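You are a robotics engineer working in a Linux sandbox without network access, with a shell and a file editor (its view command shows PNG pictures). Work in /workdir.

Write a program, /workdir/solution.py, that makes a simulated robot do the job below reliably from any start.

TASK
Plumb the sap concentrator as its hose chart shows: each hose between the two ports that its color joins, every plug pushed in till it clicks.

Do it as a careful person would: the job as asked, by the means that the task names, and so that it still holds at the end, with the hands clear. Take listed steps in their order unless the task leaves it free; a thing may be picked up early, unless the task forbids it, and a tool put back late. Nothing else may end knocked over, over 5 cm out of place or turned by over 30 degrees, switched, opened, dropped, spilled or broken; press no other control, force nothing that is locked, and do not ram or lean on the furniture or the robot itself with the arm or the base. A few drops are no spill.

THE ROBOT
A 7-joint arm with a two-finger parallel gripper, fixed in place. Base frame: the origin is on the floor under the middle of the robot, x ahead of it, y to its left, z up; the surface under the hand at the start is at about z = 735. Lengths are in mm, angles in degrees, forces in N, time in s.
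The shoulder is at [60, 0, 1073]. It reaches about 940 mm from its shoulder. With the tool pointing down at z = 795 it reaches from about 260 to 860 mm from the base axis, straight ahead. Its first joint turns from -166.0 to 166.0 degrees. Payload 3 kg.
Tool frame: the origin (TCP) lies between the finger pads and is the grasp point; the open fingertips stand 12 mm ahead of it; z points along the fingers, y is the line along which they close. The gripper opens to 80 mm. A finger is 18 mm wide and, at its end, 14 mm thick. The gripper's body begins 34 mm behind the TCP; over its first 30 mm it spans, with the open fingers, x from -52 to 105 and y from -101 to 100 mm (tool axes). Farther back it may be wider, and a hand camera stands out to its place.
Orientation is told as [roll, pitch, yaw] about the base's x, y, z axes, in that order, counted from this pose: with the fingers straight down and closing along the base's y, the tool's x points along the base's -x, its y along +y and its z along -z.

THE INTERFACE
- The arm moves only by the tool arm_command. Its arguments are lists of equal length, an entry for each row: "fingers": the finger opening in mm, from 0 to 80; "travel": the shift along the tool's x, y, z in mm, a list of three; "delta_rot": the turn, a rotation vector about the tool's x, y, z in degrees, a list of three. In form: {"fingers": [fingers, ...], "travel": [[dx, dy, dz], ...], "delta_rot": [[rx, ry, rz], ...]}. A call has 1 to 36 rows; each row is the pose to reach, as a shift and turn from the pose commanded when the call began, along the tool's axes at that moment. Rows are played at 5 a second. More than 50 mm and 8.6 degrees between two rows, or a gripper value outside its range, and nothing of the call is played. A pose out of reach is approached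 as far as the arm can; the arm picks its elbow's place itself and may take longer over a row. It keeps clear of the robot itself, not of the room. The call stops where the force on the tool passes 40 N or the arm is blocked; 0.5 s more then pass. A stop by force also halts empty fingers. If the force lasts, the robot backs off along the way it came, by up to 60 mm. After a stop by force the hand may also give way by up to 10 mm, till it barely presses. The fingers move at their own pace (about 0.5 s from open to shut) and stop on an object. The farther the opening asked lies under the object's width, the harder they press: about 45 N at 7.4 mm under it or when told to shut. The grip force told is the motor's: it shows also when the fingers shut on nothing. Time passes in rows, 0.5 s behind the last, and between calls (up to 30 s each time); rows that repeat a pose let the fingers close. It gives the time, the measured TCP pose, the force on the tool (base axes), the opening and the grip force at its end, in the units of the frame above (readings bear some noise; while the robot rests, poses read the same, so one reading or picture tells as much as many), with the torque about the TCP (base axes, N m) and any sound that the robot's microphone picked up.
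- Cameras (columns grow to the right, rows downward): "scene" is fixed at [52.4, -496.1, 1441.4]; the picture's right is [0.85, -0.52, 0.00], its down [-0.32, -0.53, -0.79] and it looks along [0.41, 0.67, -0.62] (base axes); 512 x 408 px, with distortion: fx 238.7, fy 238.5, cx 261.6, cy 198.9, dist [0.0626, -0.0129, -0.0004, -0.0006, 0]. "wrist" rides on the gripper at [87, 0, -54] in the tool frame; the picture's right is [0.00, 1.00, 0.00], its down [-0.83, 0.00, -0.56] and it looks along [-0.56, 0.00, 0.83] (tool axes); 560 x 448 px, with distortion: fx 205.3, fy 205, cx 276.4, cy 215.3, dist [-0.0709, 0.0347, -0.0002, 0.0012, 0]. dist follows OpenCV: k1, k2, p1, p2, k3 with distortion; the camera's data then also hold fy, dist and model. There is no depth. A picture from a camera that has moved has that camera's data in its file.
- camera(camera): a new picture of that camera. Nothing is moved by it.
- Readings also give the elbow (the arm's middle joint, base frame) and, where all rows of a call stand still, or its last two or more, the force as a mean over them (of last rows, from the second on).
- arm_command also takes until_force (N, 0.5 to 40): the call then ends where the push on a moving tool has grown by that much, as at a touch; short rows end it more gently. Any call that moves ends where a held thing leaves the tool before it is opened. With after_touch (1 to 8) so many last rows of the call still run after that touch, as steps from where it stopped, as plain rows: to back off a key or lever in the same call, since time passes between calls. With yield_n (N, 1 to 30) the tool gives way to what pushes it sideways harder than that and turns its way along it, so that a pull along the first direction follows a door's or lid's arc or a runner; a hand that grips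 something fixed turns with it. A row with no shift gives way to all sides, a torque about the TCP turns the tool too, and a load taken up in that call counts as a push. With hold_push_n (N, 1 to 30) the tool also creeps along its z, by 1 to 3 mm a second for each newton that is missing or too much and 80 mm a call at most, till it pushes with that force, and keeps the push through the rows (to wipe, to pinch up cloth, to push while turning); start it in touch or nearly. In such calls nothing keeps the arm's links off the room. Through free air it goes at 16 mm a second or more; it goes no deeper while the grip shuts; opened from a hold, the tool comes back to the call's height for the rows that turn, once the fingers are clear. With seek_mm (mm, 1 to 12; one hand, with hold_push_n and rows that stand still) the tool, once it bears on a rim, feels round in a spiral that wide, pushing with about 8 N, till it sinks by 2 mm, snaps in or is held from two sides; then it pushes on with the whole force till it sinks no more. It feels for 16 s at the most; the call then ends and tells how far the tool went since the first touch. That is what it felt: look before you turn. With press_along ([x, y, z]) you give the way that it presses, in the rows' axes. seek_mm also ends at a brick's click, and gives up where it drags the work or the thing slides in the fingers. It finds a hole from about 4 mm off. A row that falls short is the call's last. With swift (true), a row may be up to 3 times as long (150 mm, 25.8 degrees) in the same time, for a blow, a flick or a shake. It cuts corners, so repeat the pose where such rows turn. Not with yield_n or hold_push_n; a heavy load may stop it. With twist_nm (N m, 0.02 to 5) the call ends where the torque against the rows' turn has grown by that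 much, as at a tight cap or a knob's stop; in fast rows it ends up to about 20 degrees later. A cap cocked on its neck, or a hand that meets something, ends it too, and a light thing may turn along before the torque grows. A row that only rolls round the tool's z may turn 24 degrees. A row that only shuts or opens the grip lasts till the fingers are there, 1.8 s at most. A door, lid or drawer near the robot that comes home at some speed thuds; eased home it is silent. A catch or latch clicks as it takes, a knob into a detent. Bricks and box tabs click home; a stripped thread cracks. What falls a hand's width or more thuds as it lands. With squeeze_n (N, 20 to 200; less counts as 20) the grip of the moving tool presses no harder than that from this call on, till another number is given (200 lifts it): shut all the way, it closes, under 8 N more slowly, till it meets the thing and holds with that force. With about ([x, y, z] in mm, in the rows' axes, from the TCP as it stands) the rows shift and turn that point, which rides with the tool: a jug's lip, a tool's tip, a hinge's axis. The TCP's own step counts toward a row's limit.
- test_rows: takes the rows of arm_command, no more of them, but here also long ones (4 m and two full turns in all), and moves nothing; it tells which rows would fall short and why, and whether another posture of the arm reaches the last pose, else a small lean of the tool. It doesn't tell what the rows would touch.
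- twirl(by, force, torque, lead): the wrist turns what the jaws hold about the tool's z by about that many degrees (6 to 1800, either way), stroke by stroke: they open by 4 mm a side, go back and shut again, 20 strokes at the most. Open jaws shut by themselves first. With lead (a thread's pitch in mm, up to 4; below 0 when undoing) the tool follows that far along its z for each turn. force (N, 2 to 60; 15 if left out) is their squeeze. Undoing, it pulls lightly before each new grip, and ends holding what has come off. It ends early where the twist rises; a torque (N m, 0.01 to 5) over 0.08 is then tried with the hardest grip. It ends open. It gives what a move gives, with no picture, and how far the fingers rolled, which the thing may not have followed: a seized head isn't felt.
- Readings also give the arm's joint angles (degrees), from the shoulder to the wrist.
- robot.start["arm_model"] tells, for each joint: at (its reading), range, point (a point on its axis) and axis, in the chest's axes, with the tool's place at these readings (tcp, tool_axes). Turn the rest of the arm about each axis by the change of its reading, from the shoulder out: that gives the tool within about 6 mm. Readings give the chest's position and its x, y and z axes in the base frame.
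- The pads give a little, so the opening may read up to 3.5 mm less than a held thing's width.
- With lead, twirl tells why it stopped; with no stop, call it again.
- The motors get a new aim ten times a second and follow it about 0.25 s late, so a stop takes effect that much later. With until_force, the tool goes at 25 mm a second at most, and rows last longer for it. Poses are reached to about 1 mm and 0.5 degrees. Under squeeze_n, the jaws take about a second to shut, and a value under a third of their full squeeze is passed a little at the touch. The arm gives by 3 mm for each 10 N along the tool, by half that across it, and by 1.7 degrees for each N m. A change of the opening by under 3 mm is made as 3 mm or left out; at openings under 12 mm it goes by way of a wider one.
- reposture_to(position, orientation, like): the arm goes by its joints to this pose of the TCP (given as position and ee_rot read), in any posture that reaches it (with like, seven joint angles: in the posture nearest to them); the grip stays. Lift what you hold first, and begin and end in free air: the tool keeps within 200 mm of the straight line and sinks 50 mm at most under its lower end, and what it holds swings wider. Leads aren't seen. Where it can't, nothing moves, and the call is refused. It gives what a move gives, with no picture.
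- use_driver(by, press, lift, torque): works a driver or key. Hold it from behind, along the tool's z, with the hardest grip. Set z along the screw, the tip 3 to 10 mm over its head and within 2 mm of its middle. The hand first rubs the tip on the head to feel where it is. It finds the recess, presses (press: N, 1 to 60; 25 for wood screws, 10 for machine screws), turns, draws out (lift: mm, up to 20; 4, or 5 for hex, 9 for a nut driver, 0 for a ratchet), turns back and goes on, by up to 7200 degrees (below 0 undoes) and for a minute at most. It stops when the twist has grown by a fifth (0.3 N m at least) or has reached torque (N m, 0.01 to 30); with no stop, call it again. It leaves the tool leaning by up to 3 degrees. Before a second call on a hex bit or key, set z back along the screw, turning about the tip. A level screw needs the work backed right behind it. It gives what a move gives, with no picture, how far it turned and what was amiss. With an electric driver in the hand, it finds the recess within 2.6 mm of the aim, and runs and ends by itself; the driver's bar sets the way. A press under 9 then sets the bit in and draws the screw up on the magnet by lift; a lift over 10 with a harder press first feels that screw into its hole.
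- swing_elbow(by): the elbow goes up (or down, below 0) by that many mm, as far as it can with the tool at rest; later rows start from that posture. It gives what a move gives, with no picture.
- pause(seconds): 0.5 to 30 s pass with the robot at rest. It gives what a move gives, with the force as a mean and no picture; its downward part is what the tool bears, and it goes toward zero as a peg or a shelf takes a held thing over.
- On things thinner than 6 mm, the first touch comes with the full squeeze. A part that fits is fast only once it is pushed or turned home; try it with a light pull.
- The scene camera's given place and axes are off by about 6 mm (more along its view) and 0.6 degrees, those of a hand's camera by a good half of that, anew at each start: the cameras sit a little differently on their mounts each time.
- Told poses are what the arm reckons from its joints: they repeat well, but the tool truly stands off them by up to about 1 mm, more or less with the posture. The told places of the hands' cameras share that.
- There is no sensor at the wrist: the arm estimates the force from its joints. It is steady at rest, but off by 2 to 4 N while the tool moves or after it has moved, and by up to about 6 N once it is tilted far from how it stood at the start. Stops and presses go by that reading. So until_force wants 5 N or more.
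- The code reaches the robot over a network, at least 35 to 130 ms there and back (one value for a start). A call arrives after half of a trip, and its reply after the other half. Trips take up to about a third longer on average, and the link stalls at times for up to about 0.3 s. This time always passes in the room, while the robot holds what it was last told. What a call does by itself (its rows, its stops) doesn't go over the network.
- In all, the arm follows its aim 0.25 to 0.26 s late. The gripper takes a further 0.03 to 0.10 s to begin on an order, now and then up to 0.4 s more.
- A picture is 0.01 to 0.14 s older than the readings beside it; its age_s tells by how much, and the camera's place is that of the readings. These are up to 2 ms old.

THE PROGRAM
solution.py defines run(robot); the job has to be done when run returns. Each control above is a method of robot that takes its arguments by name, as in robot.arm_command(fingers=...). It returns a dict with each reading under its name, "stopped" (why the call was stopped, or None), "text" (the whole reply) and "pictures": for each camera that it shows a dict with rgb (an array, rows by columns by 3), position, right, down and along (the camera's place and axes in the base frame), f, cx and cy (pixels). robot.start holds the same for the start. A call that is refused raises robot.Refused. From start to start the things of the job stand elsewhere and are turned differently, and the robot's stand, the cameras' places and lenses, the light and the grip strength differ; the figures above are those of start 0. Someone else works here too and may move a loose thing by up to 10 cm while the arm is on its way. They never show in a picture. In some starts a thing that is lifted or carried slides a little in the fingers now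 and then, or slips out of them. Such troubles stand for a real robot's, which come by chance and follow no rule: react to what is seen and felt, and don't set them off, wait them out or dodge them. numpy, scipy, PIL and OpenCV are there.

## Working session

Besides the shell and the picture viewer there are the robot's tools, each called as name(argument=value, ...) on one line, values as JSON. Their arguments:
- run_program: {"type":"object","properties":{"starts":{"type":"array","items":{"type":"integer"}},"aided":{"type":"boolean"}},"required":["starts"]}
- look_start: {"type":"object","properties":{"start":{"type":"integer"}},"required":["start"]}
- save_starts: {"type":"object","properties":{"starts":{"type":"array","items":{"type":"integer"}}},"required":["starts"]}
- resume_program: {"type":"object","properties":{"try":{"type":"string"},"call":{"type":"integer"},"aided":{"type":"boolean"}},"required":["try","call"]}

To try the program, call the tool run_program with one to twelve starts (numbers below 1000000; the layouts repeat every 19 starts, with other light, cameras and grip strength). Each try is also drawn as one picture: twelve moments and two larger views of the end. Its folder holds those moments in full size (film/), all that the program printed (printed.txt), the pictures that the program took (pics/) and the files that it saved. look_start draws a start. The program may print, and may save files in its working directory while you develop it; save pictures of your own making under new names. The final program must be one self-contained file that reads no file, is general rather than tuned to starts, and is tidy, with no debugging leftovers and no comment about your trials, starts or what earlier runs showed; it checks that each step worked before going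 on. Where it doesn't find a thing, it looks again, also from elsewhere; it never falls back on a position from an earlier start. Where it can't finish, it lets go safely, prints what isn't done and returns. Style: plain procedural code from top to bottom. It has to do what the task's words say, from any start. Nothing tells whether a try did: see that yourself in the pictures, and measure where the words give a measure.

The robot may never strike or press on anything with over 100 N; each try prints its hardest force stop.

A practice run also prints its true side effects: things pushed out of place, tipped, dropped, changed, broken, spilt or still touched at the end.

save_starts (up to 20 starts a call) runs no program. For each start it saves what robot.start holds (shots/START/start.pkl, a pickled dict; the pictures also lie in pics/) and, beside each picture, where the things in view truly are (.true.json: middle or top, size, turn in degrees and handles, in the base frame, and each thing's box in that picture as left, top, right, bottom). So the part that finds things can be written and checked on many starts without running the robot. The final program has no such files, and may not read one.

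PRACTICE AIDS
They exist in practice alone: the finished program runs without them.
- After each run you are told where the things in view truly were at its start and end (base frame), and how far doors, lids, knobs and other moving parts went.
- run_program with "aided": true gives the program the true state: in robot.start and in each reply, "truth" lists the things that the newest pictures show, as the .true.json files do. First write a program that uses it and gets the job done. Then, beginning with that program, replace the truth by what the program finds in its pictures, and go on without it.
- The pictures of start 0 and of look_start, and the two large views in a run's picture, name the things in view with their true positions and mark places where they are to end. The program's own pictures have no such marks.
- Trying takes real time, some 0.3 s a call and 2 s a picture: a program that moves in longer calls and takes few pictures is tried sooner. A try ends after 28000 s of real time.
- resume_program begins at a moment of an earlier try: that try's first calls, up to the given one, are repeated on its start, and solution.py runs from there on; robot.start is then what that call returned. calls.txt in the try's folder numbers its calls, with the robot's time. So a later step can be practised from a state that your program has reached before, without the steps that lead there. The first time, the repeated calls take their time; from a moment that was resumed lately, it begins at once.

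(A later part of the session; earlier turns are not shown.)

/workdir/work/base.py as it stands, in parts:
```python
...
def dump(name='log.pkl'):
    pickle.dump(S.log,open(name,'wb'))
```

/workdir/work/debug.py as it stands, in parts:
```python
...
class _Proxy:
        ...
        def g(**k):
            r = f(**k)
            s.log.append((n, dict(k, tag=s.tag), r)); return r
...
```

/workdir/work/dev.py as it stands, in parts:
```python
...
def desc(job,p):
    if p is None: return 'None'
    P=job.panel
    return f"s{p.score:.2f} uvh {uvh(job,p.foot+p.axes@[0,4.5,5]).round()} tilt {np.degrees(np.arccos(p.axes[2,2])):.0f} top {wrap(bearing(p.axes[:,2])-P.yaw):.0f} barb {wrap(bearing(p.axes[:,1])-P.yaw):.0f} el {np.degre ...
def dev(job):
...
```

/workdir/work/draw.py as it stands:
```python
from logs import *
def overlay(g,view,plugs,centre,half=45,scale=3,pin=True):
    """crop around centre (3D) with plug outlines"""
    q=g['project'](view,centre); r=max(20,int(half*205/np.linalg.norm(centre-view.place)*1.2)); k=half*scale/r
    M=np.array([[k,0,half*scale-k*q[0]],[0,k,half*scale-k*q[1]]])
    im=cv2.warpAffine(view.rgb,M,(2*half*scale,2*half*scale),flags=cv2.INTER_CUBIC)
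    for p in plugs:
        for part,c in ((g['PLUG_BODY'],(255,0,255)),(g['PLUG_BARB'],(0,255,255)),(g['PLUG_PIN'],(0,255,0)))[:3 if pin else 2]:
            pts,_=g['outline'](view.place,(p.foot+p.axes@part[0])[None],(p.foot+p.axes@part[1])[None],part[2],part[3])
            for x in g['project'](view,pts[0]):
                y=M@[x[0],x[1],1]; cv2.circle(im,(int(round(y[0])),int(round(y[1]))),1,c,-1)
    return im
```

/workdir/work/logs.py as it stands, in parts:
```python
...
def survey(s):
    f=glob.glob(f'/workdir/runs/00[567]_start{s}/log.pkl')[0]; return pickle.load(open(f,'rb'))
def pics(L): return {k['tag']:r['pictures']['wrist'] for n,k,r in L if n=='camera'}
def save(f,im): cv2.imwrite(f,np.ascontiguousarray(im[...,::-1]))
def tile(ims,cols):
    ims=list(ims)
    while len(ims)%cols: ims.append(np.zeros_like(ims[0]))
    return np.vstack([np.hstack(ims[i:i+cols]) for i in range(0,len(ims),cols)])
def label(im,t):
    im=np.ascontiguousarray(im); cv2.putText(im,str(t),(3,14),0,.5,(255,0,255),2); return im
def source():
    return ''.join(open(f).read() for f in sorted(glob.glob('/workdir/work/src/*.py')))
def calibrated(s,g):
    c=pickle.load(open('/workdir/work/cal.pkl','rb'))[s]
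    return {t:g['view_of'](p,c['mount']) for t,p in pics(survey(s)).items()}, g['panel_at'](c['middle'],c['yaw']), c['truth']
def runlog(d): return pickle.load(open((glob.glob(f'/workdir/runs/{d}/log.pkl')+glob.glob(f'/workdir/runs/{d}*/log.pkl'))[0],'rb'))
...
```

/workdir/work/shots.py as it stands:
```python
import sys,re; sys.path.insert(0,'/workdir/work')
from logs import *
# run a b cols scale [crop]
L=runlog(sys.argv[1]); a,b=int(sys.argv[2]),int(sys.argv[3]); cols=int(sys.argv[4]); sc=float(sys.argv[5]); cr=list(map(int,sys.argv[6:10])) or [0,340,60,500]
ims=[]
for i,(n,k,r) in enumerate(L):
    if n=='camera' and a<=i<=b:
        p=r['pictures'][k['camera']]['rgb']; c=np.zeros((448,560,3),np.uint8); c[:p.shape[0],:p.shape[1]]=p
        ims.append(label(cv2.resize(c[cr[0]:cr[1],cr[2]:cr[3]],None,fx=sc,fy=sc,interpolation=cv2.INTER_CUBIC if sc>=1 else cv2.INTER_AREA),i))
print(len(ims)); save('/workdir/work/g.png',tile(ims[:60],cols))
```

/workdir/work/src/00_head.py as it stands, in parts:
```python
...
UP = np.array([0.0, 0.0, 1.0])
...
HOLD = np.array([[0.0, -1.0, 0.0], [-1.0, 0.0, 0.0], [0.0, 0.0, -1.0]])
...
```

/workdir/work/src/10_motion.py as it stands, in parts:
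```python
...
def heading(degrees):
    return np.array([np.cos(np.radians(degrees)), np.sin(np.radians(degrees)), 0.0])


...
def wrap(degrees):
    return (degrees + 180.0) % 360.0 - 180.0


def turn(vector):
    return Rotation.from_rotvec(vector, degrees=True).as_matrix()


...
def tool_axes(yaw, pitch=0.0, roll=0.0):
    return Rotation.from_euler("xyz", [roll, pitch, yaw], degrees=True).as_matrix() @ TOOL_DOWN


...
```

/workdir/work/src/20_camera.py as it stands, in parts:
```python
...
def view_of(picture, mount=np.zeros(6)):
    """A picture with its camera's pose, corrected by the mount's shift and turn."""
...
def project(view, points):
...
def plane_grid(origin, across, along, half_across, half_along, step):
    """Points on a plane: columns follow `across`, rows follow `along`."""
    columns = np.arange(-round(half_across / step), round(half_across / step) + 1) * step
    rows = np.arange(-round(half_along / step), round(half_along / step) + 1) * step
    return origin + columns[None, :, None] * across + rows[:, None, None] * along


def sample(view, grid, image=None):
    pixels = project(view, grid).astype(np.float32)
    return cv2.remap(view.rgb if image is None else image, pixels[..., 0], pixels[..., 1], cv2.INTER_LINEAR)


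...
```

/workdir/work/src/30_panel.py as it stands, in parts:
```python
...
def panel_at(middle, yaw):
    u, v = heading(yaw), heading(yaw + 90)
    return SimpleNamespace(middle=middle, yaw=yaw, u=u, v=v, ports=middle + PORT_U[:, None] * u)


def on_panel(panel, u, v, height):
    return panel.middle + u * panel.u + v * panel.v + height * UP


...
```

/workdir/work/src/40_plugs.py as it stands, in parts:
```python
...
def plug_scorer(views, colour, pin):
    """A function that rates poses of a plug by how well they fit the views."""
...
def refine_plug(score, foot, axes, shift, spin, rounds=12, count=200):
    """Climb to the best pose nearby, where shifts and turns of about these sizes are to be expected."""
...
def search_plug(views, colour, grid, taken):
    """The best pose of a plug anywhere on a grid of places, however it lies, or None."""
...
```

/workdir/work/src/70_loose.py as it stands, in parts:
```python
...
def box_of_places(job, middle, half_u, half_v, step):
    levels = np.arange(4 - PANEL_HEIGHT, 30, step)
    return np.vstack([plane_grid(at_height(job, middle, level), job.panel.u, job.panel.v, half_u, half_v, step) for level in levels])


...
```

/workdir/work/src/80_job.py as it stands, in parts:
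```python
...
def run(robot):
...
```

View /workdir/work/g.png

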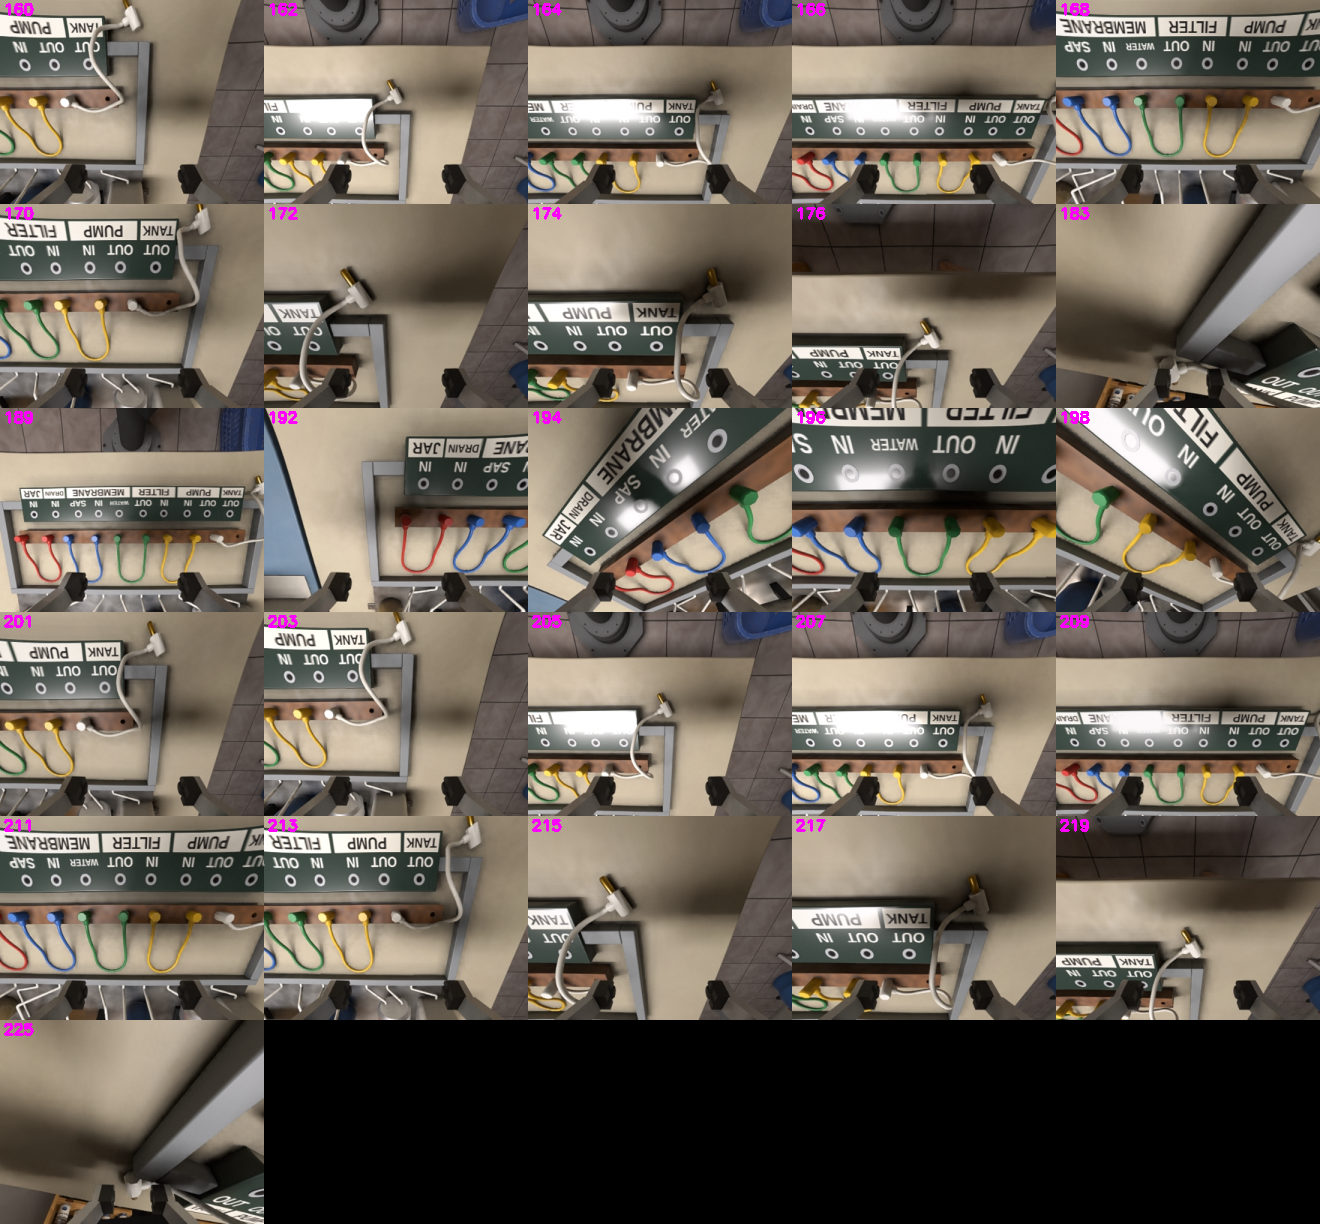

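View /workdir/runs/018_start1/film.png

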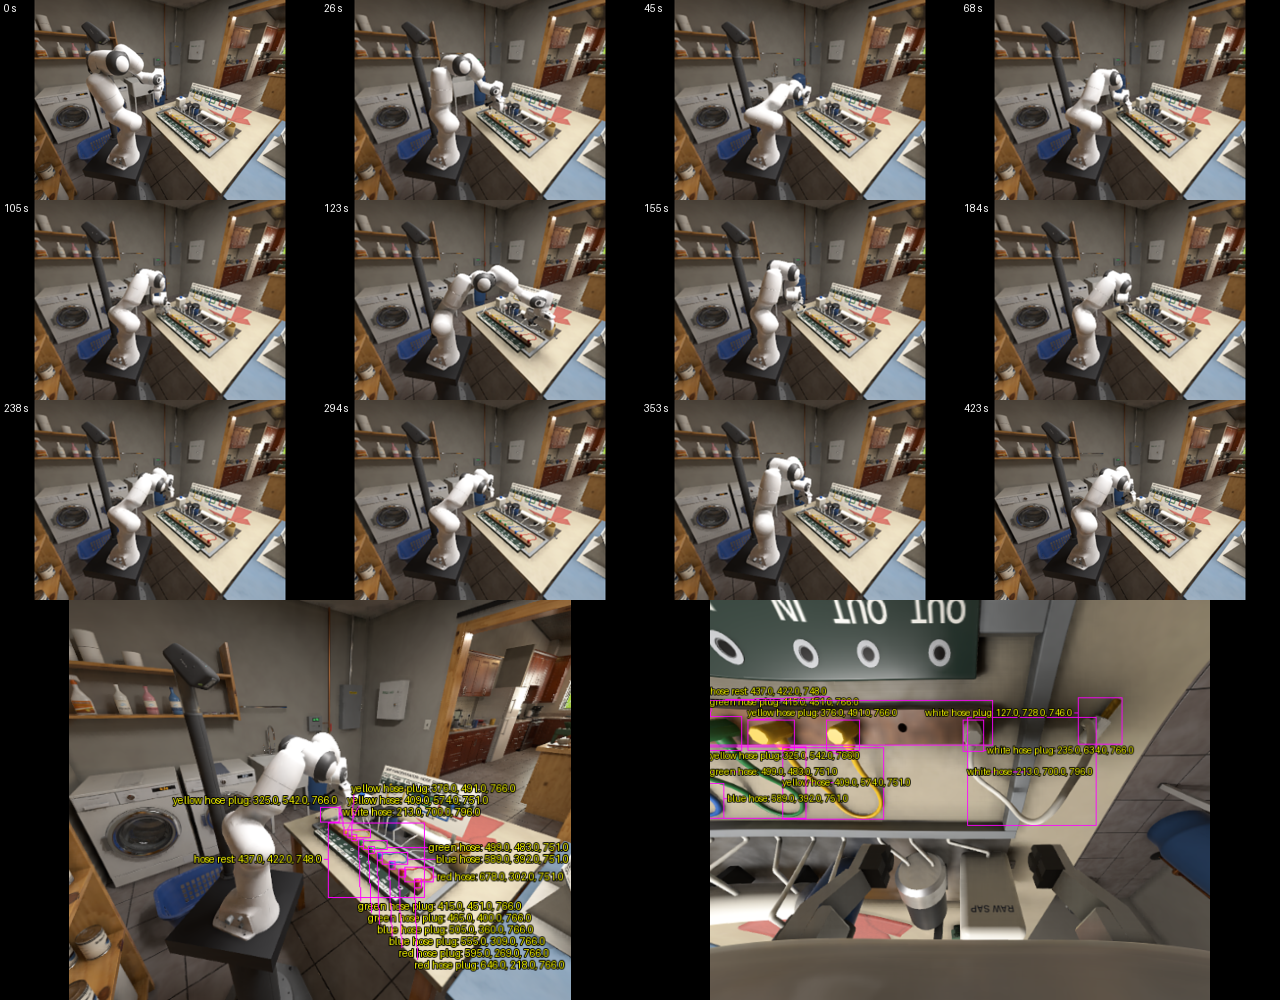

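```bash
cd /workdir; cat work/a13.py; cat work/logs.py; cat runs/018_start5/notes.txt runs/018_start18/notes.txt | cut -c1-150; cat runs/018_start5/printed.txt | cut -c1-150 | head -40
```

```text
import sys,time,re,glob; sys.path.insert(0,'work')
from draw import *
exec(source())
for r in sys.argv[1:]:
    L=runlog(r); c=L[0][1]; P=panel_at(c['middle'],c['yaw']); N=open(f'runs/{r}/notes.txt').read().split('\n'); col=None; first=False
    for l in N:
        w=l.split()
        if len(w)>2 and w[1]=='pick' and w[2] in COLOURS: col=w[2]; first=True
        if len(w)>2 and w[1]=='held' and first:
            first=False; i=int(w[0]); rep=L[i][2]; prev=L[i-1][2]; at=np.array(prev['position']); ax=tool_axes(*prev['ee_rot'][::-1])
            score=plug_scorer([view_of(rep['pictures']['wrist'],c['mount'])],col,pin=True)
            f=lambda feet,turned,margin: score(at+feet@ax.T,ax@turned,margin,barb=False)
            t=min([t for t in rep['truth'] if t['name']==col+' hose plug'],key=lambda t:np.linalg.norm(t['centre']-at)); tf=ax.T@(t['centre']-at)+[4.5,0,5]-[0,0,24]
            R=[refine_plug(f,np.array([0,0,24.+z]),HOLD.T,(4,1.5,0),(0.5,2,0),rounds=8) for z in (-5,0,5,10,15)]
            print(r[-2:],i,col[0],np.round(tf),t['tilt'],' '.join(f'{p.score:.2f}/{p.foot[0]:.0f}' for p in R))
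import pickle,glob,sys,numpy as np,cv2
def survey(s):
    f=glob.glob(f'/workdir/runs/00[567]_start{s}/log.pkl')[0]; return pickle.load(open(f,'rb'))
def pics(L): return {k['tag']:r['pictures']['wrist'] for n,k,r in L if n=='camera'}
def save(f,im): cv2.imwrite(f,np.ascontiguousarray(im[...,::-1]))
def tile(ims,cols):
    ims=list(ims)
    while len(ims)%cols: ims.append(np.zeros_like(ims[0]))
    return np.vstack([np.hstack(ims[i:i+cols]) for i in range(0,len(ims),cols)])
def label(im,t):
    im=np.ascontiguousarray(im); cv2.putText(im,str(t),(3,14),0,.5,(255,0,255),2); return im
def source():
    return ''.join(open(f).read() for f in sorted(glob.glob('/workdir/work/src/*.py')))
def calibrated(s,g):
    c=pickle.load(open('/workdir/work/cal.pkl','rb'))[s]
    return {t:g['view_of'](p,c['mount']) for t,p in pics(survey(s)).items()}, g['panel_at'](c['middle'],c['yaw']), c['truth']
def runlog(d): return pickle.load(open((glob.glob(f'/workdir/runs/{d}/log.pkl')+glob.glob(f'/workdir/runs/{d}*/log.pkl'))[0],'rb'))
def allpics(L,cam='wrist'): return [(k['tag'],r['pictures'][cam]) for n,k,r in L if n=='camera' and cam in r['pictures']]
15 wwyyggbbr t=18.8 uvh=[-306.    77.8  159.3] w=80.0 F=[0.1, 0.0, 0.0]  out of reach, approached as far as the arm can: row 1 (row 1: the arm is stre
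33 loose red s0.59 uvh [327.  43. -18.] tilt 86 top 37 barb -53 el -4 t=37.9 uvh=[332.3  42.7  85.2] w=80.0 F=[-0.8, 0.3, -0.2]  
37 pick red s0.63 yaw -7 h0 t=42.6 uvh=[218.4  63.6  80.3] w=31.0 F=[-0.5, 1.0, 0.5]  
49 held s0.68 [ 0.8  1.2 -0. ] p-0 true [ 0. -1. -0.] t1 t=64.3 uvh=[290.9  63.3  84.9] w=16.6 F=[-0.2, -0.5, 0.3]  
75 loose red s0.73 uvh [396.  73. -18.] tilt 91 top 50 barb -40 el 0 t=91.8 uvh=[399.8  73.9  85.5] w=79.5 F=[-0.8, -0.2, 0.2]  
75 plan 129 pinch 58 slant -91 [-4.   0.   5.5] 24.0 wall (368, 80, 180) t=91.8 uvh=[399.8  73.9  85.5] w=79.5 F=[-0.8, -0.2, 0.2]  
75 plan 129 pinch 58 slant -91 [-4.   0.   5.5] 24.0 wall (368, 80, 180) t=91.8 uvh=[399.8  73.9  85.5] w=79.5 F=[-0.8, -0.2, 0.2]  
99 held s0.40 [ 2.3  1.5 -0. ] p2 true [ 0. -0.  1.] t1 t=127.3 uvh=[262.8  -0.4  85. ] w=15.8 F=[0.5, -0.5, 0.1]  
102 port 9 True d18.3 t=135.0 uvh=[264.5  -3.4  31.1] w=15.8 F=[-0.3, 0.2, 1.2] stopped in row 2: it sank and bears again, or is held from two sides; 
109 pick red s0.60 yaw -95 h0 t=143.8 uvh=[290.   62.8  79.8] w=30.8 F=[-0.2, 1.0, 0.9]  
116 held s0.57 [-1.   0.9 -0. ] p3 true [-2. -1. -1.] t1 t=157.2 uvh=[138.9   1.3  84.7] w=16.6 F=[0.0, -0.3, -1.2]  
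123 port 7 True d20.6 t=168.6 uvh=[140.2  -0.8  20. ] w=16.6 F=[0.1, -0.4, 0.9] stopped in row 2: it sank and bears again, or is held from two sides; 
127 end {9: 'red', 7: 'red'} t=174.1 uvh=[280.  100.3 139.2] w=79.5 F=[0.0, 0.3, 0.2]  
14 wwyyggbbr t=16.8 uvh=[-309.1   78.   159.5] w=80.0 F=[2.1, 0.6, -0.7]  
32 loose red s0.94 uvh [431.  69. -18.] tilt 86 top -114 barb 155 el 5 t=36.1 uvh=[428.6  57.2  86.2] w=80.0 F=[1.8, 0.2, 0.0]  
32 plan 130 pinch 62 slant -74 [-4.    0.    6.75] 24.0 wall (270, -68, 90) t=36.1 uvh=[428.6  57.2  86.2] w=80.0 F=[1.8, 0.2, 0.0]  
32 plan 130 pinch 62 slant -74 [-4.    0.    6.75] 24.0 wall (270, -68, 90) t=36.1 uvh=[428.6  57.2  86.2] w=80.0 F=[1.8, 0.2, 0.0]  
57 held s0.57 [ 1.9  1.  -0.1] p-6 true [ 3. -0. -1.] t8 t=71.2 uvh=[ 2.628e+02 -2.000e-01  8.490e+01] w=15.6 F=[1.5, -0.3, -0.5]  
64 port 9 True d20.4 t=88.9 uvh=[257.6  -3.7  30.2] w=15.6 F=[1.2, -0.8, 1.9] stopped in row 2: the force on the tool passed its limit at 40 N (the re
71 pick red s0.55 yaw 4 h4 t=96.5 uvh=[218.3  45.1  80.3] w=30.6 F=[2.5, -1.7, 1.1]  stops so far: 1, the hardest at 40 N
80 held s0.77 [ 8.  -0.5 -0. ] p0 true [3. 0. 5.] t1 t=109.0 uvh=[138.7  -0.   85.7] w=15.8 F=[2.8, -0.4, -0.5]  stops so far: 1, the hardest at 40 N
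85 missed t=115.1 uvh=[134.1   5.3  44.9] w=15.8 F=[2.2, -1.4, 2.0] stopped in row 2: the force on the tool changed by as much as was asked; the comma
87 held s0.81 [ 5.2 -0.7 -0. ] p4 true [3. 0. 0.] t2 t=116.3 uvh=[133.8   5.4  84.5] w=15.8 F=[1.9, -1.5, -0.6]  stops so far: 1, the hardest at 40 N
94 port 7 True d16.0 t=132.3 uvh=[136.2   2.5  24.9] w=15.8 F=[-0.6, -0.8, 29.4]  heard: snap stops so far: 1, the hardest at 40 N
99 end {9: 'red', 7: 'red'} t=139.5 uvh=[279.7  99.8 140.6] w=80.0 F=[1.8, -0.9, -0.9]  stops so far: 1, the hardest at 40 N
15 wwyyggbbr t=18.8 uvh=[-306.    77.8  159.3] w=80.0 F=[0.1, 0.0, 0.0]  out of reach, approached as far as the arm can: row 1 (row 1: the arm is stre
33 loose red s0.59 uvh [327.  43. -18.] tilt 86 top 37 barb -53 el -4 t=37.9 uvh=[332.3  42.7  85.2] w=80.0 F=[-0.8, 0.3, -0.2]  
75 loose red s0.73 uvh [396.  73. -18.] tilt 91 top 50 barb -40 el 0 t=91.8 uvh=[399.8  73.9  85.5] w=79.5 F=[-0.8, -0.2, 0.2]  
75 plan 129 pinch 58 slant -91 [-4.   0.   5.5] 24.0 wall (368, 80, 180) t=91.8 uvh=[399.8  73.9  85.5] w=79.5 F=[-0.8, -0.2, 0.2]  
75 plan 129 pinch 58 slant -91 [-4.   0.   5.5] 24.0 wall (368, 80, 180) t=91.8 uvh=[399.8  73.9  85.5] w=79.5 F=[-0.8, -0.2, 0.2]  
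   81 [407.  93. -13.] 15.9 [0.2, 0.4, 0.4]  tilt 90 [-25.   4.   4.]
   84 [418.  80.  85.] 15.8 [0.3, -1.0, 1.2]  tilt 60 [-25.   4.   4.]
   87 [406.  80.  23.] 15.8 [7.6, -5.6, 2.5]  tilt 46 [-24.   4.  10.]
   89 [395.  79.  32.] 15.8 [7.1, -6.2, 3.2]  tilt 27 [-21.   4.  16.]
   91 [381.  80.  36.] 15.9 [3.1, -6.0, 3.0]  tilt 8 [-14.   4.  23.]
   93 [377.  80.  35.] 15.8 [3.6, -3.9, 2.1]  tilt 1 [-7.  5. 26.]
   95 [378.  80.  34.] 15.8 [5.5, -5.0, 0.3]  tilt 0 [-3.  5. 26.]
127 end {9: 'red', 7: 'red'} t=174.1 uvh=[280.  100.3 139.2] w=79.5 F=[0.0, 0.3, 0.2]  
```

```bash
cd /workdir; grep -h -i "loose\|^[0-9]* s[01]\." runs/01[1-8]*/notes.txt runs/01[1-8]*/printed.txt 2>/dev/null | cut -c1-110 | sort -u | head -40; python3 - <<'E'
import sys; sys.path.insert(0,'work')
from logs import *
exec(source())
for s in (1,2,4,5,14,18):
    V,P,T=calibrated(s,globals())
    for t in T:
        if ('plug' in t['name'] and t['tilt']>20) or t['name']=='hose rest':
            d=np.array(t['centre'])-P.middle; print(s,t['name'],np.round([d@P.u,d@P.v,d[2]]),t['tilt'],round(wrap(t['yaw']-P.yaw)),'panel',P.middle.round(),round(P.yaw))
print(t.keys())
E
```

```text
108 loose white s0.69 uvh [-269.  -66.    8.] tilt 84 top 146 barb 55 el 7 t=147.7 uvh=[-255.8  -87.    83.9] 
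117 loose green t=159.8 uvh=[-3.120e+01 -1.000e-01  1.204e+02] w=30.9 F=[0.1, -1.9, -1.1]  
151 loose green t=206.4 uvh=[85.9 -3.3 68.8] w=30.8 F=[-0.4, -0.1, -2.8]  
176 loose white s0.66 uvh [-333.  -78.  -17.] tilt 88 top 118 barb 27 el 9 t=251.5 uvh=[-326.9 -101.9   84.4] 
194 loose blue t=264.1 uvh=[29.2  1.5 64.5] w=31.2 F=[3.0, 1.4, -2.1]  
196 loose red t=282.2 uvh=[263.1   0.  120. ] w=31.0 F=[-0.2, -0.6, -0.4]  
219 loose white s0.67 uvh [-345.  -75.  -17.] tilt 88 top 117 barb 27 el 5 t=308.4 uvh=[-344.   -94.4   84.6] 
261 loose red t=344.5 uvh=[138.7  -1.7  64.2] w=30.6 F=[-1.1, 1.1, -1.2]  stops so far: 2, the hardest at 40 N
261 loose white s0.68 uvh [-339.  -67.  -17.] tilt 88 top 119 barb 29 el 10 t=363.9 uvh=[-336.5  -90.5   84.8]
32 loose red s0.94 uvh [431.  69. -18.] tilt 86 top -114 barb 155 el 5 t=36.1 uvh=[428.6  57.2  86.2] w=80.0 F
33 loose red s0.59 uvh [327.  43. -18.] tilt 86 top 37 barb -53 el -4 t=37.9 uvh=[332.3  42.7  85.2] w=80.0 F=
35 loose white s1.02 uvh [-423.   81.  -18.] tilt 89 top 59 barb -31 el 7 t=35.5 uvh=[-430.8   62.9   85.6] w=
75 loose red s0.73 uvh [396.  73. -18.] tilt 91 top 50 barb -40 el 0 t=91.8 uvh=[399.8  73.9  85.5] w=79.5 F=[
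1 white hose plug [-422.   81.  -19.] 90 -40 panel [393. 379. 762.] -45
1 hose rest [ -0.  61. -14.] 0 0 panel [393. 379. 762.] -45
2 red hose plug [331.  97. -16.] 90 -4 panel [392. 306. 761.] -45
2 hose rest [-15. 107. -13.] 0 -1 panel [392. 306. 761.] -45
4 white hose plug [-334.   74.  -15.] 76 -115 panel [428. 342. 760.] -45
4 hose rest [ -1.  63. -12.] 0 0 panel [428. 342. 760.] -45
5 red hose plug [327.  43. -19.] 90 141 panel [357. 484. 762.] -45
5 hose rest [  0.  62. -14.] 0 0 panel [357. 484. 762.] -45
14 hose rest [ -1.  62. -15.] 0 0 panel [429. 271. 763.] -45
14 white hose plug [-330.   41.  -19.] 90 145 panel [429. 271. 763.] -45
18 red hose plug [430.  68. -17.] 85 9 panel [ 343. -288.  762.] -135
18 hose rest [ -1.  61. -14.] 0 0 panel [ 343. -288.  762.] -135
dict_keys(['name', 'centre', 'size', 'yaw', 'tilt', 'foot_top_z'])
```

```bash
cd /workdir; cat > work/mklie.py <<'E'
import sys; sys.path.insert(0,'work')
from logs import *
exec(source()); exec(open('work/dev.py').read())
out={}
for s in (1,2,4,5,14,18):
    V,P,T=calibrated(s,globals())
    job=SimpleNamespace(panel=P,connected={})
    t=[t for t in T if 'plug' in t['name'] and t['tilt']>20][0]; c=t['name'].split()[0]
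    r=[t for t in T if t['name']=='hose rest'][0]; y=P.yaw+wrap(2*(r['yaw']-P.yaw))/2
    rest=dict(middle=np.array(r['centre'])+13*UP,yaw=y,u=heading(y),v=heading(y+90))
    st=[(q['name'].split()[0],np.r_[np.array(q['centre'])[:2]-4.5*rest['v'][:2],P.middle[2]]) for q in T if 'plug' in q['name'] and q['tilt']<20]
    p=search_plug([V[k] for k in V if k.startswith('lie')],c,box_of_places(job,np.array(t['centre']),50,50,2.5),[f for _,f in st])
    print(s,c,desc(job,p),len(st))
    out[s]=dict(middle=P.middle,yaw=P.yaw,rest=rest,standing=st,colour=c,foot=p.foot,axes=p.axes)
pickle.dump(out,open('work/lie.pkl','wb'))
E
time python3 work/mklie.py; python3 - <<'E'
import sys; sys.path.insert(0,'/workdir/work')
from logs import *
ims=[]
for s in (1,2,4,5,14,18):
    p=pics(survey(s)); ims+= [label(p[k]['rgb'][0:300,80:480].copy(),f'{s} {k}') for k in ('lie0','lie2')]
save('/workdir/work/g.png',tile(ims,4))
E
```

```text
1 white s0.91 uvh [-423.   82.  -18.] tilt 89 top 58 barb -32 el 5 9
2 red s0.91 uvh [330.  97. -17.] tilt 89 top -95 barb 175 el 10 9
4 white s1.04 uvh [-330.   71.   -9.] tilt 68 top 92 barb -8 el 23 9
5 red s0.62 uvh [327.  43. -19.] tilt 81 top 35 barb -56 el 2 9
14 white s0.80 uvh [-329.   40.  -17.] tilt 91 top 55 barb -35 el 6 9
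18 red s0.97 uvh [430.  69. -17.] tilt 85 top -115 barb 155 el 7 9
real	0m12.895s
user	0m12.556s
sys	0m0.201s
```

View /workdir/work/g.png

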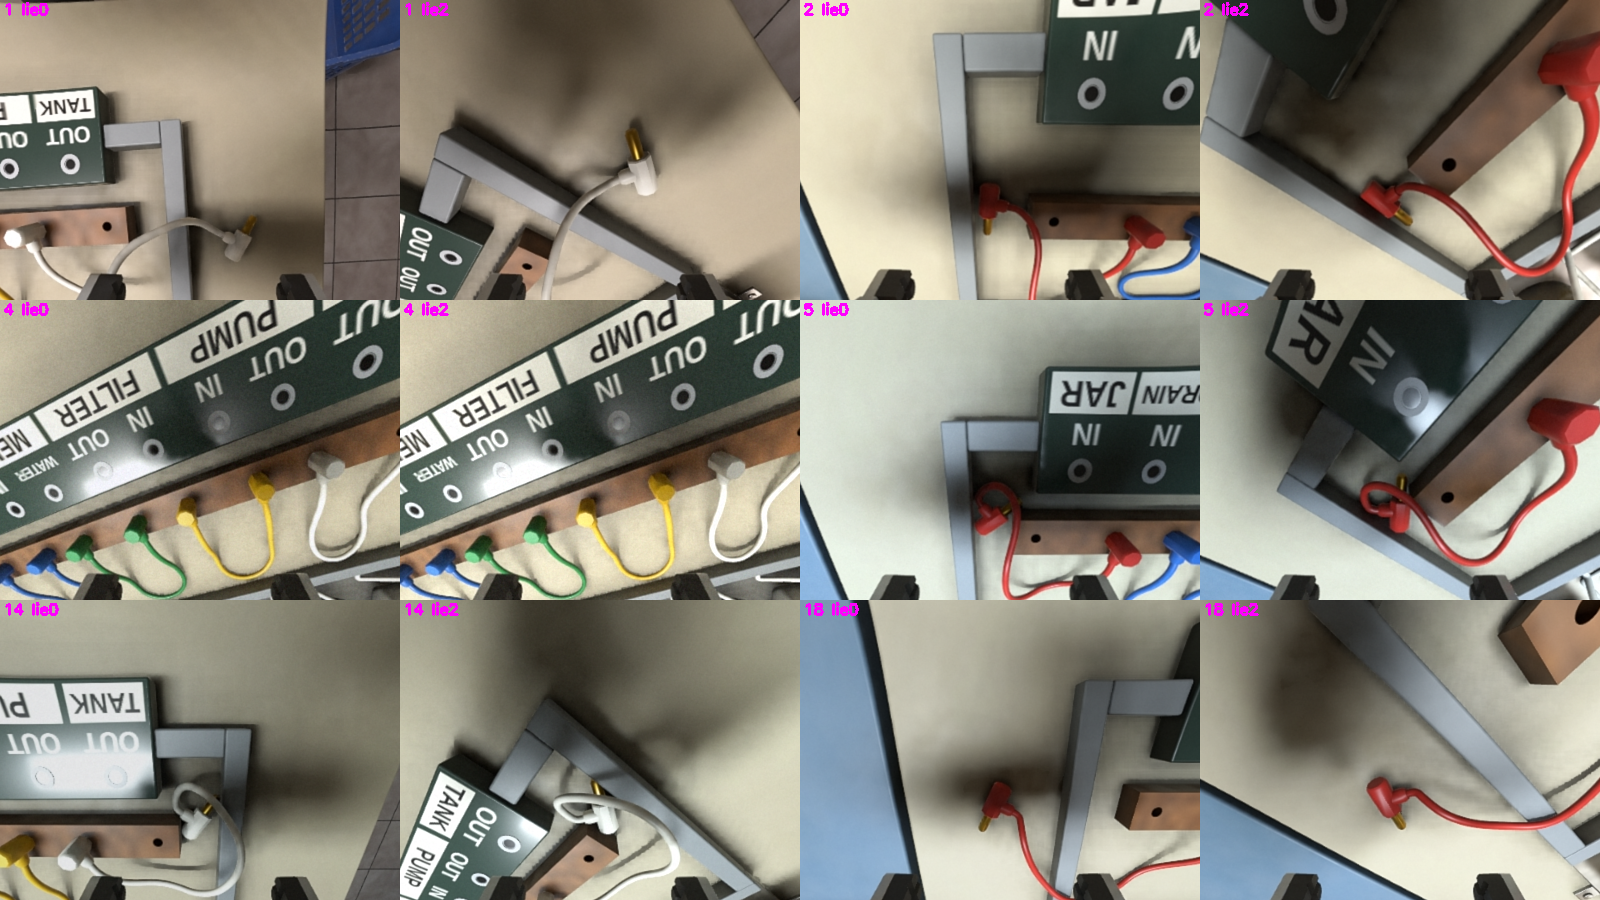

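```bash
cd /workdir; python3 - <<'E'
import sys; sys.path.insert(0,'/workdir/work')
from logs import *
exec(source())
L=runlog('018_start1'); c=L[0][1]; P=panel_at(c['middle'],c['yaw'])
ims=[]
for i in (183,225):
    v=view_of(L[i][2]['pictures']['wrist'],c['mount'])
    im=cv2.resize(v.rgb[150:330,180:420],None,fx=3,fy=3,interpolation=cv2.INTER_CUBIC)
    im=np.clip(255*(im/255.)**0.6,0,255).astype(np.uint8)
    for a,b in (((-368,-32,-6),(-294,-32,-6)),((-368,-32,-26),(-294,-32,-26)),((-368,-32,-6),(-368,40,-6)),((-294,-68,0),(-294,19,0))):
        pts=project(v,np.linspace(on_panel(P,*a),on_panel(P,*b),20))
        for p in pts: cv2.circle(im,(int((p[0]-180+.5)*3),int((p[1]-150+.5)*3)),1,(255,0,0),-1)
    ims.append(im)
for i in (176,174):
    v=view_of(L[i][2]['pictures']['wrist'],c['mount'])
    g=plane_grid(on_panel(P,-330,-30,-6),P.u,-P.v,90,67.5,0.25)[:540,:720]
    im=np.ascontiguousarray(sample(v,g))
    for u in (-368,-349.5,-294): cv2.line(im,(int((u+420)*4),0),(int((u+420)*4),539),(255,0,0),1)
    for w in (-32,-11): cv2.line(im,(0,int((37.5-w)*4)),(719,int((37.5-w)*4)),(255,0,0),1)
    ims.append(im)
save('/workdir/work/g.png',tile(ims,2))
E
```

```text
(no output)
```

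View /workdir/work/g.png

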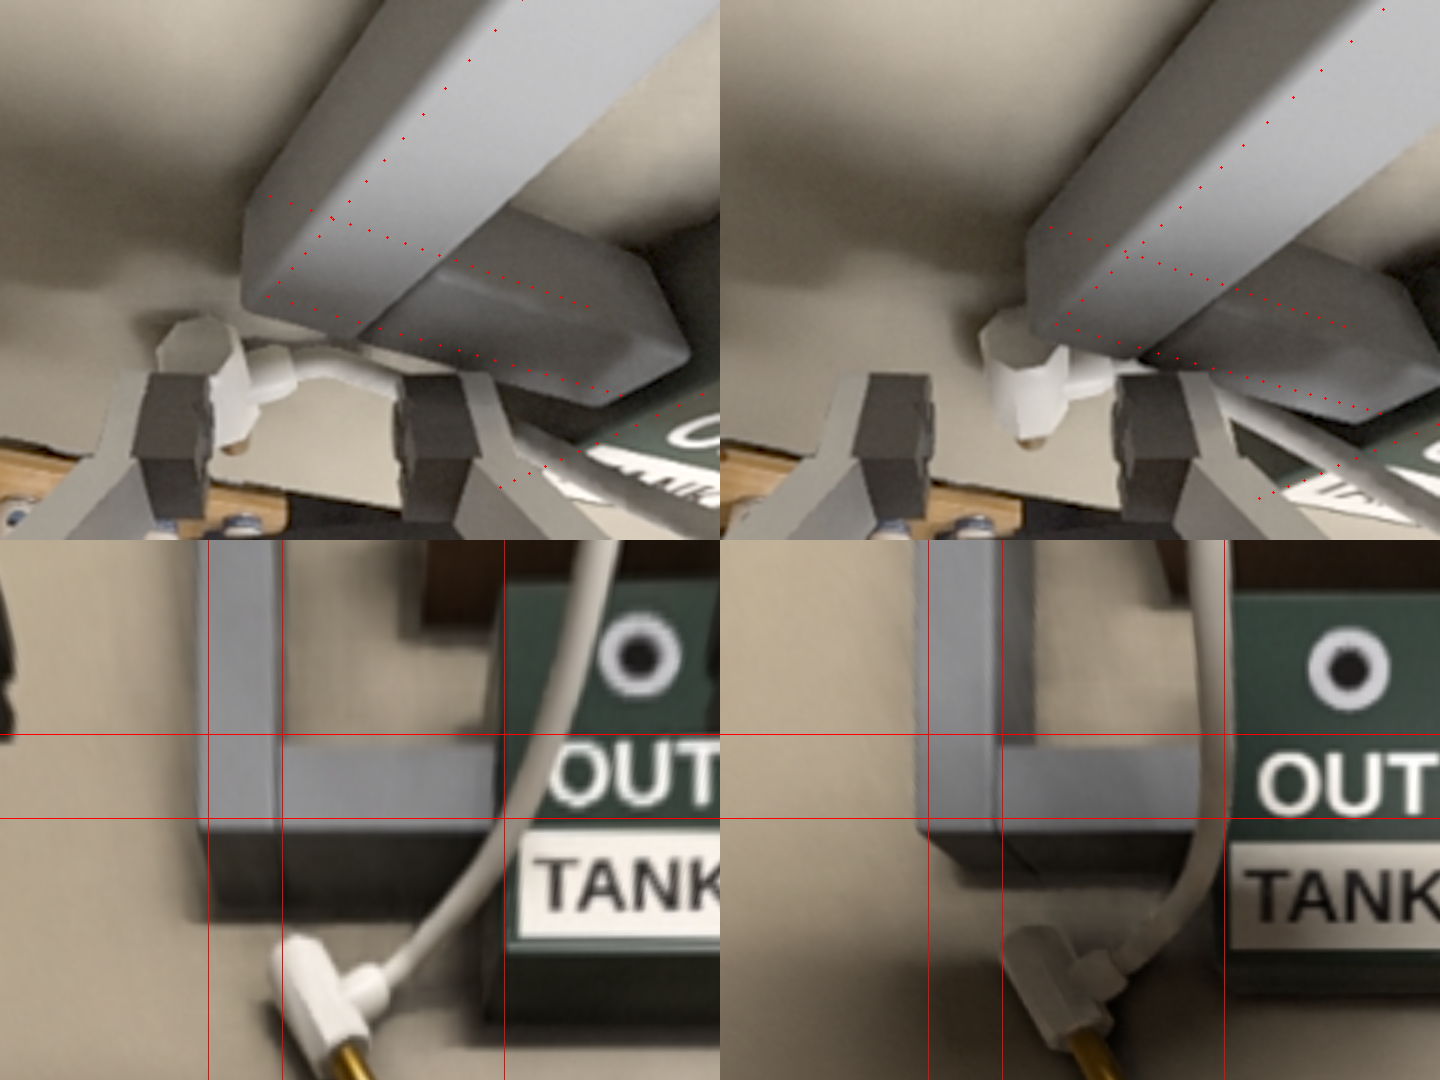

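```bash
cd /workdir; cat > work/a14.py <<'E'
import sys; sys.path.insert(0,'work')
from logs import *
exec(source())
def test(run,col,idx,pivot,side):
    L=runlog(run); c=L[0][1]
    for i in idx:
        if L[i][0]!='camera': continue
        prev=[r for n,k,r in L[:i] if 'position' in r][-1]; at=np.array(prev['position']); ax=tool_axes(*prev['ee_rot'][::-1])
        score=plug_scorer([view_of(L[i][2]['pictures']['wrist'],c['mount'])],col,pin=True)
        f=lambda feet,turned,margin: score(at+feet@ax.T,ax@turned,margin,barb=False)
        T=[t for t in L[i][2]['truth'] if t['name']==col+' hose plug']
        t=min(T,key=lambda t:np.linalg.norm(t['centre']-at)); tf=ax.T@(t['centre']-at)
        d=tf-pivot; R=[]
        for s in range(-90,91,15):
            A=turn([0,s,0])@HOLD.T
            R.append(refine_plug(f,pivot-24*A[:,2],A,(2,1.5,1),(0.5,3,0),rounds=6,count=120).score)
        print(run[-2:],i,'true',tf.round(),'slant~',round(np.degrees(np.arctan2(d[0],d[2]))),' '.join(f'{100*x:3.0f}' for x in R))
print(' '*40,list(range(-90,91,15)))
test('018_start5','red',range(80,100),np.array([-4,0,5.5]),-1)
test('018_start18','red',range(38,58),np.array([-4,0,6.75]),-1)
test('018_start1','white',list(range(42,65))+list(range(115,135)),np.array([0,0,7]),-1)
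E
python3 work/a14.py
```

```text
                                         [-90, -75, -60, -45, -30, -15, 0, 15, 30, 45, 60, 75, 90]
t5 81 true [-25.   4.   4.] slant~ -95  23  26  40  44  27  11  10   8   7   8   3  12  15
t5 84 true [-25.   4.   4.] slant~ -94  61  60  46  46  30  22  19  16  15  15  15  20  20
t5 87 true [-24.   4.  10.] slant~ -77  60  61  39  56  46  39  33  29  26  26  29  35  40
t5 89 true [-21.   4.  16.] slant~ -58  30  40  44  45  37  27  24  24  26  25  27  27  27
t5 91 true [-14.   4.  23.] slant~ -30  35  52  52  62  61  39  33  32  30  29  32  32  36
t5 93 true [-7.  5. 26.] slant~ -9  24  36  42  35  41  59  49  40  37  36  29  27  43
t5 95 true [-3.  5. 26.] slant~ 2  16  27  32  35  37  64  67  45  41  37  35  30  49
t5 99 true [-4.  4. 26.] slant~ 1   4   9  23  14  22  44  40  29  22  19  17  14  28
18 39 true [-23.   5.  10.] slant~ -79  35  52  54  57  42  26  21  22  19  20  22  24  24
18 42 true [-23.   5.  11.] slant~ -77  28  51  52  52  36  21  19  17  19  18  16  19  22
18 45 true [-21.   5.  16.] slant~ -62  19  46  50  50  29  14  15  14  14  14  15  16  19
18 47 true [-20.   5.  17.] slant~ -56  24  47  51  50  23  21  23  22  18  18  20  21  24
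18 49 true [-13.   4.  24.] slant~ -26  33  47  42  44  52  52  34  30  25  24  27  28  32
18 51 true [-5.  5. 25.] slant~ -3   9  11  29  23  13  49  60  58  35  30  33  27  34
18 53 true [-2.  5. 25.] slant~ 6   9   6  35  13  22  45  62  62  48  46  32  21  39
18 57 true [-2.  4. 25.] slant~ 7   6   8  11  31  26  57  58  59  34  30  27  19  33
t1 43 true [26. -4. 14.] slant~ 76  35  35  34  35  20  15  14  14  18  21  30  51  53
t1 46 true [27. -3. 14.] slant~ 76  39  37  36  33  25  23  21  29  36  47  62  49  46
t1 51 true [27. -3.  0.] slant~ 104  34  38  36  39  23  27  34  35  29  27  27  32  55
t1 53 true [27. -3.  0.] slant~ 104  30  29  30  36  24  26  24  27  33  32  35  40  51
t1 55 true [27. -4.  1.] slant~ 102  36  39  33  40  34  31  30  26  32  24  23  44  54
t1 57 true [27. -4.  0.] slant~ 104  40  49  39  46  37  31  25  23  26  18  32  37  57
t1 59 true [27. -4.  1.] slant~ 103  25  18  39  23  14  19  15  15  23  16  20  37  64
t1 64 true [27. -4.  1.] slant~ 103  47  40  42  37  32  25  25  28  31  22  23  44  65
t1 116 true [-22.   5.  17.] slant~ -66   5  13  18   9  10   9   9  10   9   7  10   9  10
t1 119 true [-21.   6.  16.] slant~ -67  33  48  55  57  44  22  17  15  14  15  19  19  20
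t1 122 true [-22.   5.  15.] slant~ -69  23  48  60  58  51  19  15  19  20  20  21  21  22
t1 124 true [-21.   5.  16.] slant~ -67  23  49  58  55  33  17  15  18  20  20  21  22  21
t1 126 true [-21.   5.  16.] slant~ -67  25  44  58  50  43  17  11  19  21  22  21  21  22
t1 128 true [-20.   4.  16.] slant~ -66  28  19  31  34  23  11   9   5  11   4  10  10   7
t1 130 true [-21.   5.  16.] slant~ -68  24  23  18  20  16   8   5   5   5   7   4   4   6
t1 134 true [-21.   4.  16.] slant~ -67  29  23  39  28  40  38  26  31  33  35  29  28  29
```

```bash
cd /workdir; python3 work/shots.py 018_start5 80 99 4 1.4 150 330 170 390
```

```text
8
```

View /workdir/work/g.png

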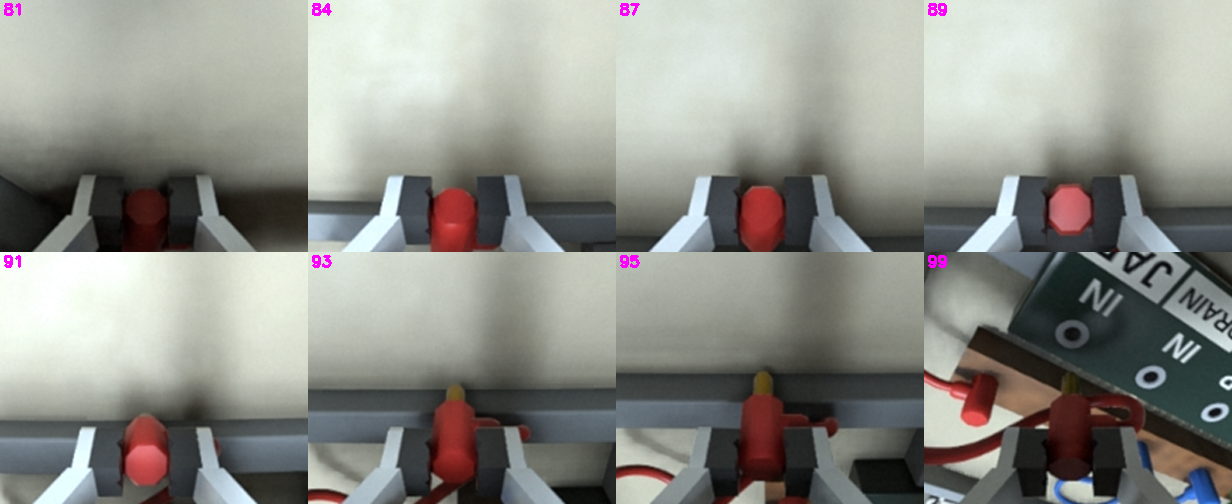

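```bash
cd /workdir; cat > work/track.py <<'E'
import sys; sys.path.insert(0,'/workdir/work')
from logs import *
exec(source())
# track.py RUN name a b : true places of things in each picture
L=runlog(sys.argv[1]); c=L[0][1]; P=panel_at(c['middle'],c['yaw']); a,b=int(sys.argv[3]),int(sys.argv[4])
f=lambda p: np.round([(np.array(p)-P.middle)@P.u,(np.array(p)-P.middle)@P.v,p[2]-P.middle[2]]).astype(int).tolist()
for i,(n,k,r) in enumerate(L):
    if not a<=i<=b: continue
    if 'position' in r: at=r
    if n=='camera': print(i,f(at['position']),round(wrap(at['ee_rot'][2]-P.yaw-90)),at['wrist_force'],[(t['name'][:6],f(t['centre']),t['tilt'],round(wrap(t['yaw']-P.yaw))) for t in r.get('truth',[]) if any(x in t['name'] for x in sys.argv[2].split(','))])
E
python3 work/track.py 018_start18 "rest,red hose plug" 30 99
```

```text
Traceback (most recent call last):
  File "/workdir/work/track.py", line 10, in <module>
    if n=='camera': print(i,f(at['position']),round(wrap(at['ee_rot'][2]-P.yaw-90)),at['wrist_force'],[(t['name'][:6],f(t['centre']),t['tilt'],round(wrap(t['yaw']-P.yaw))) for t in r.get('truth',[]) if any(x in t['name'] for x in sys.argv[2].split(','))])
                              ^^
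NameError: name 'at' is not defined. Did you mean: 'a'?
```

```bash
cd /workdir; sed -i 's/    if not a<=i<=b: continue\n    if .position/XX/' work/track.py; python3 - <<'E'
s=open('/workdir/work/track.py').read()
s=s.replace("    if not a<=i<=b: continue\n    if 'position' in r: at=r\n","    if 'position' in r: at=r\n    if not a<=i<=b: continue\n")
open('/workdir/work/track.py','w').write(s)
E
python3 work/track.py 018_start18 "rest,red hose plug" 30 99
```

```text
30 [431, 128, 86] 0 [2.3, -0.9, -0.2] [('red ho', [219, 67, 5], 3, -9), ('red ho', [430, 68, -16], 85, 9)]
32 [429, 57, 86] 0 [1.8, 0.2, 0.0] [('red ho', [219, 67, 5], 3, -9), ('red ho', [430, 68, -16], 85, 9)]
39 [424, 46, -11] -27 [1.6, -0.5, -0.3] [('red ho', [219, 67, 5], 3, -9), ('red ho', [431, 70, -16], 83, 25), ('hose r', [-1, 61, -13], 0, 0)]
42 [270, -114, 85] 0 [0.4, -3.3, -0.2] [('red ho', [218, 45, 5], 3, -37), ('red ho', [266, -97, 66], 48, 83), ('hose r', [-4, 49, -13], 0, -2)]
45 [271, -101, 27] 0 [-3.8, 5.9, 2.6] [('red ho', [218, 45, 5], 3, -36), ('red ho', [265, -88, 4], 36, 89), ('hose r', [-4, 49, -13], 0, -2)]
47 [270, -94, 31] 0 [-7.0, 11.1, 4.5] [('red ho', [218, 45, 5], 3, -36), ('red ho', [265, -84, 7], 26, 86), ('hose r', [-4, 49, -13], 0, -2)]
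49 [271, -79, 34] 0 [-1.3, 3.7, -0.2] [('red ho', [218, 45, 5], 3, -36), ('red ho', [267, -76, 7], 2, 88), ('hose r', [-4, 49, -13], 0, -2)]
51 [271, -76, 34] 0 [-4.2, 3.3, -0.6] [('red ho', [218, 45, 5], 3, -36), ('red ho', [266, -75, 8], 8, 90), ('hose r', [-4, 49, -13], 0, -2)]
53 [270, -76, 33] 0 [-5.0, 3.7, 2.4] [('red ho', [218, 45, 5], 3, -35), ('red ho', [265, -74, 8], 9, 90), ('hose r', [-4, 49, -13], 0, -2)]
57 [263, 0, 85] -52 [1.5, -0.3, -0.5] [('red ho', [217, 46, 5], 3, -10), ('red ho', [262, 4, 60], 8, 39), ('hose r', [-4, 49, -13], 0, -2)]
69 [219, 138, 94] 0 [1.6, -2.1, -1.6] [('red ho', [216, 45, 5], 3, 5), ('red ho', [258, 2, 5], 0, 37), ('hose r', [-4, 49, -13], 0, -2)]
71 [218, 45, 80] 7 [2.5, -1.7, 1.1] [('red ho', [216, 45, 5], 3, 5), ('red ho', [258, 2, 5], 0, 37), ('hose r', [-4, 49, -13], 0, -2)]
80 [139, 0, 86] 38 [2.8, -0.4, -0.5] [('red ho', [138, 1, 65], 1, 38), ('red ho', [258, 2, 5], 0, 37), ('hose r', [-4, 49, -13], 0, -2)]
87 [134, 5, 85] 38 [1.9, -1.5, -0.6] [('red ho', [133, 6, 65], 2, 39), ('red ho', [258, 2, 5], 1, 37), ('hose r', [-4, 49, -13], 0, -2)]
```

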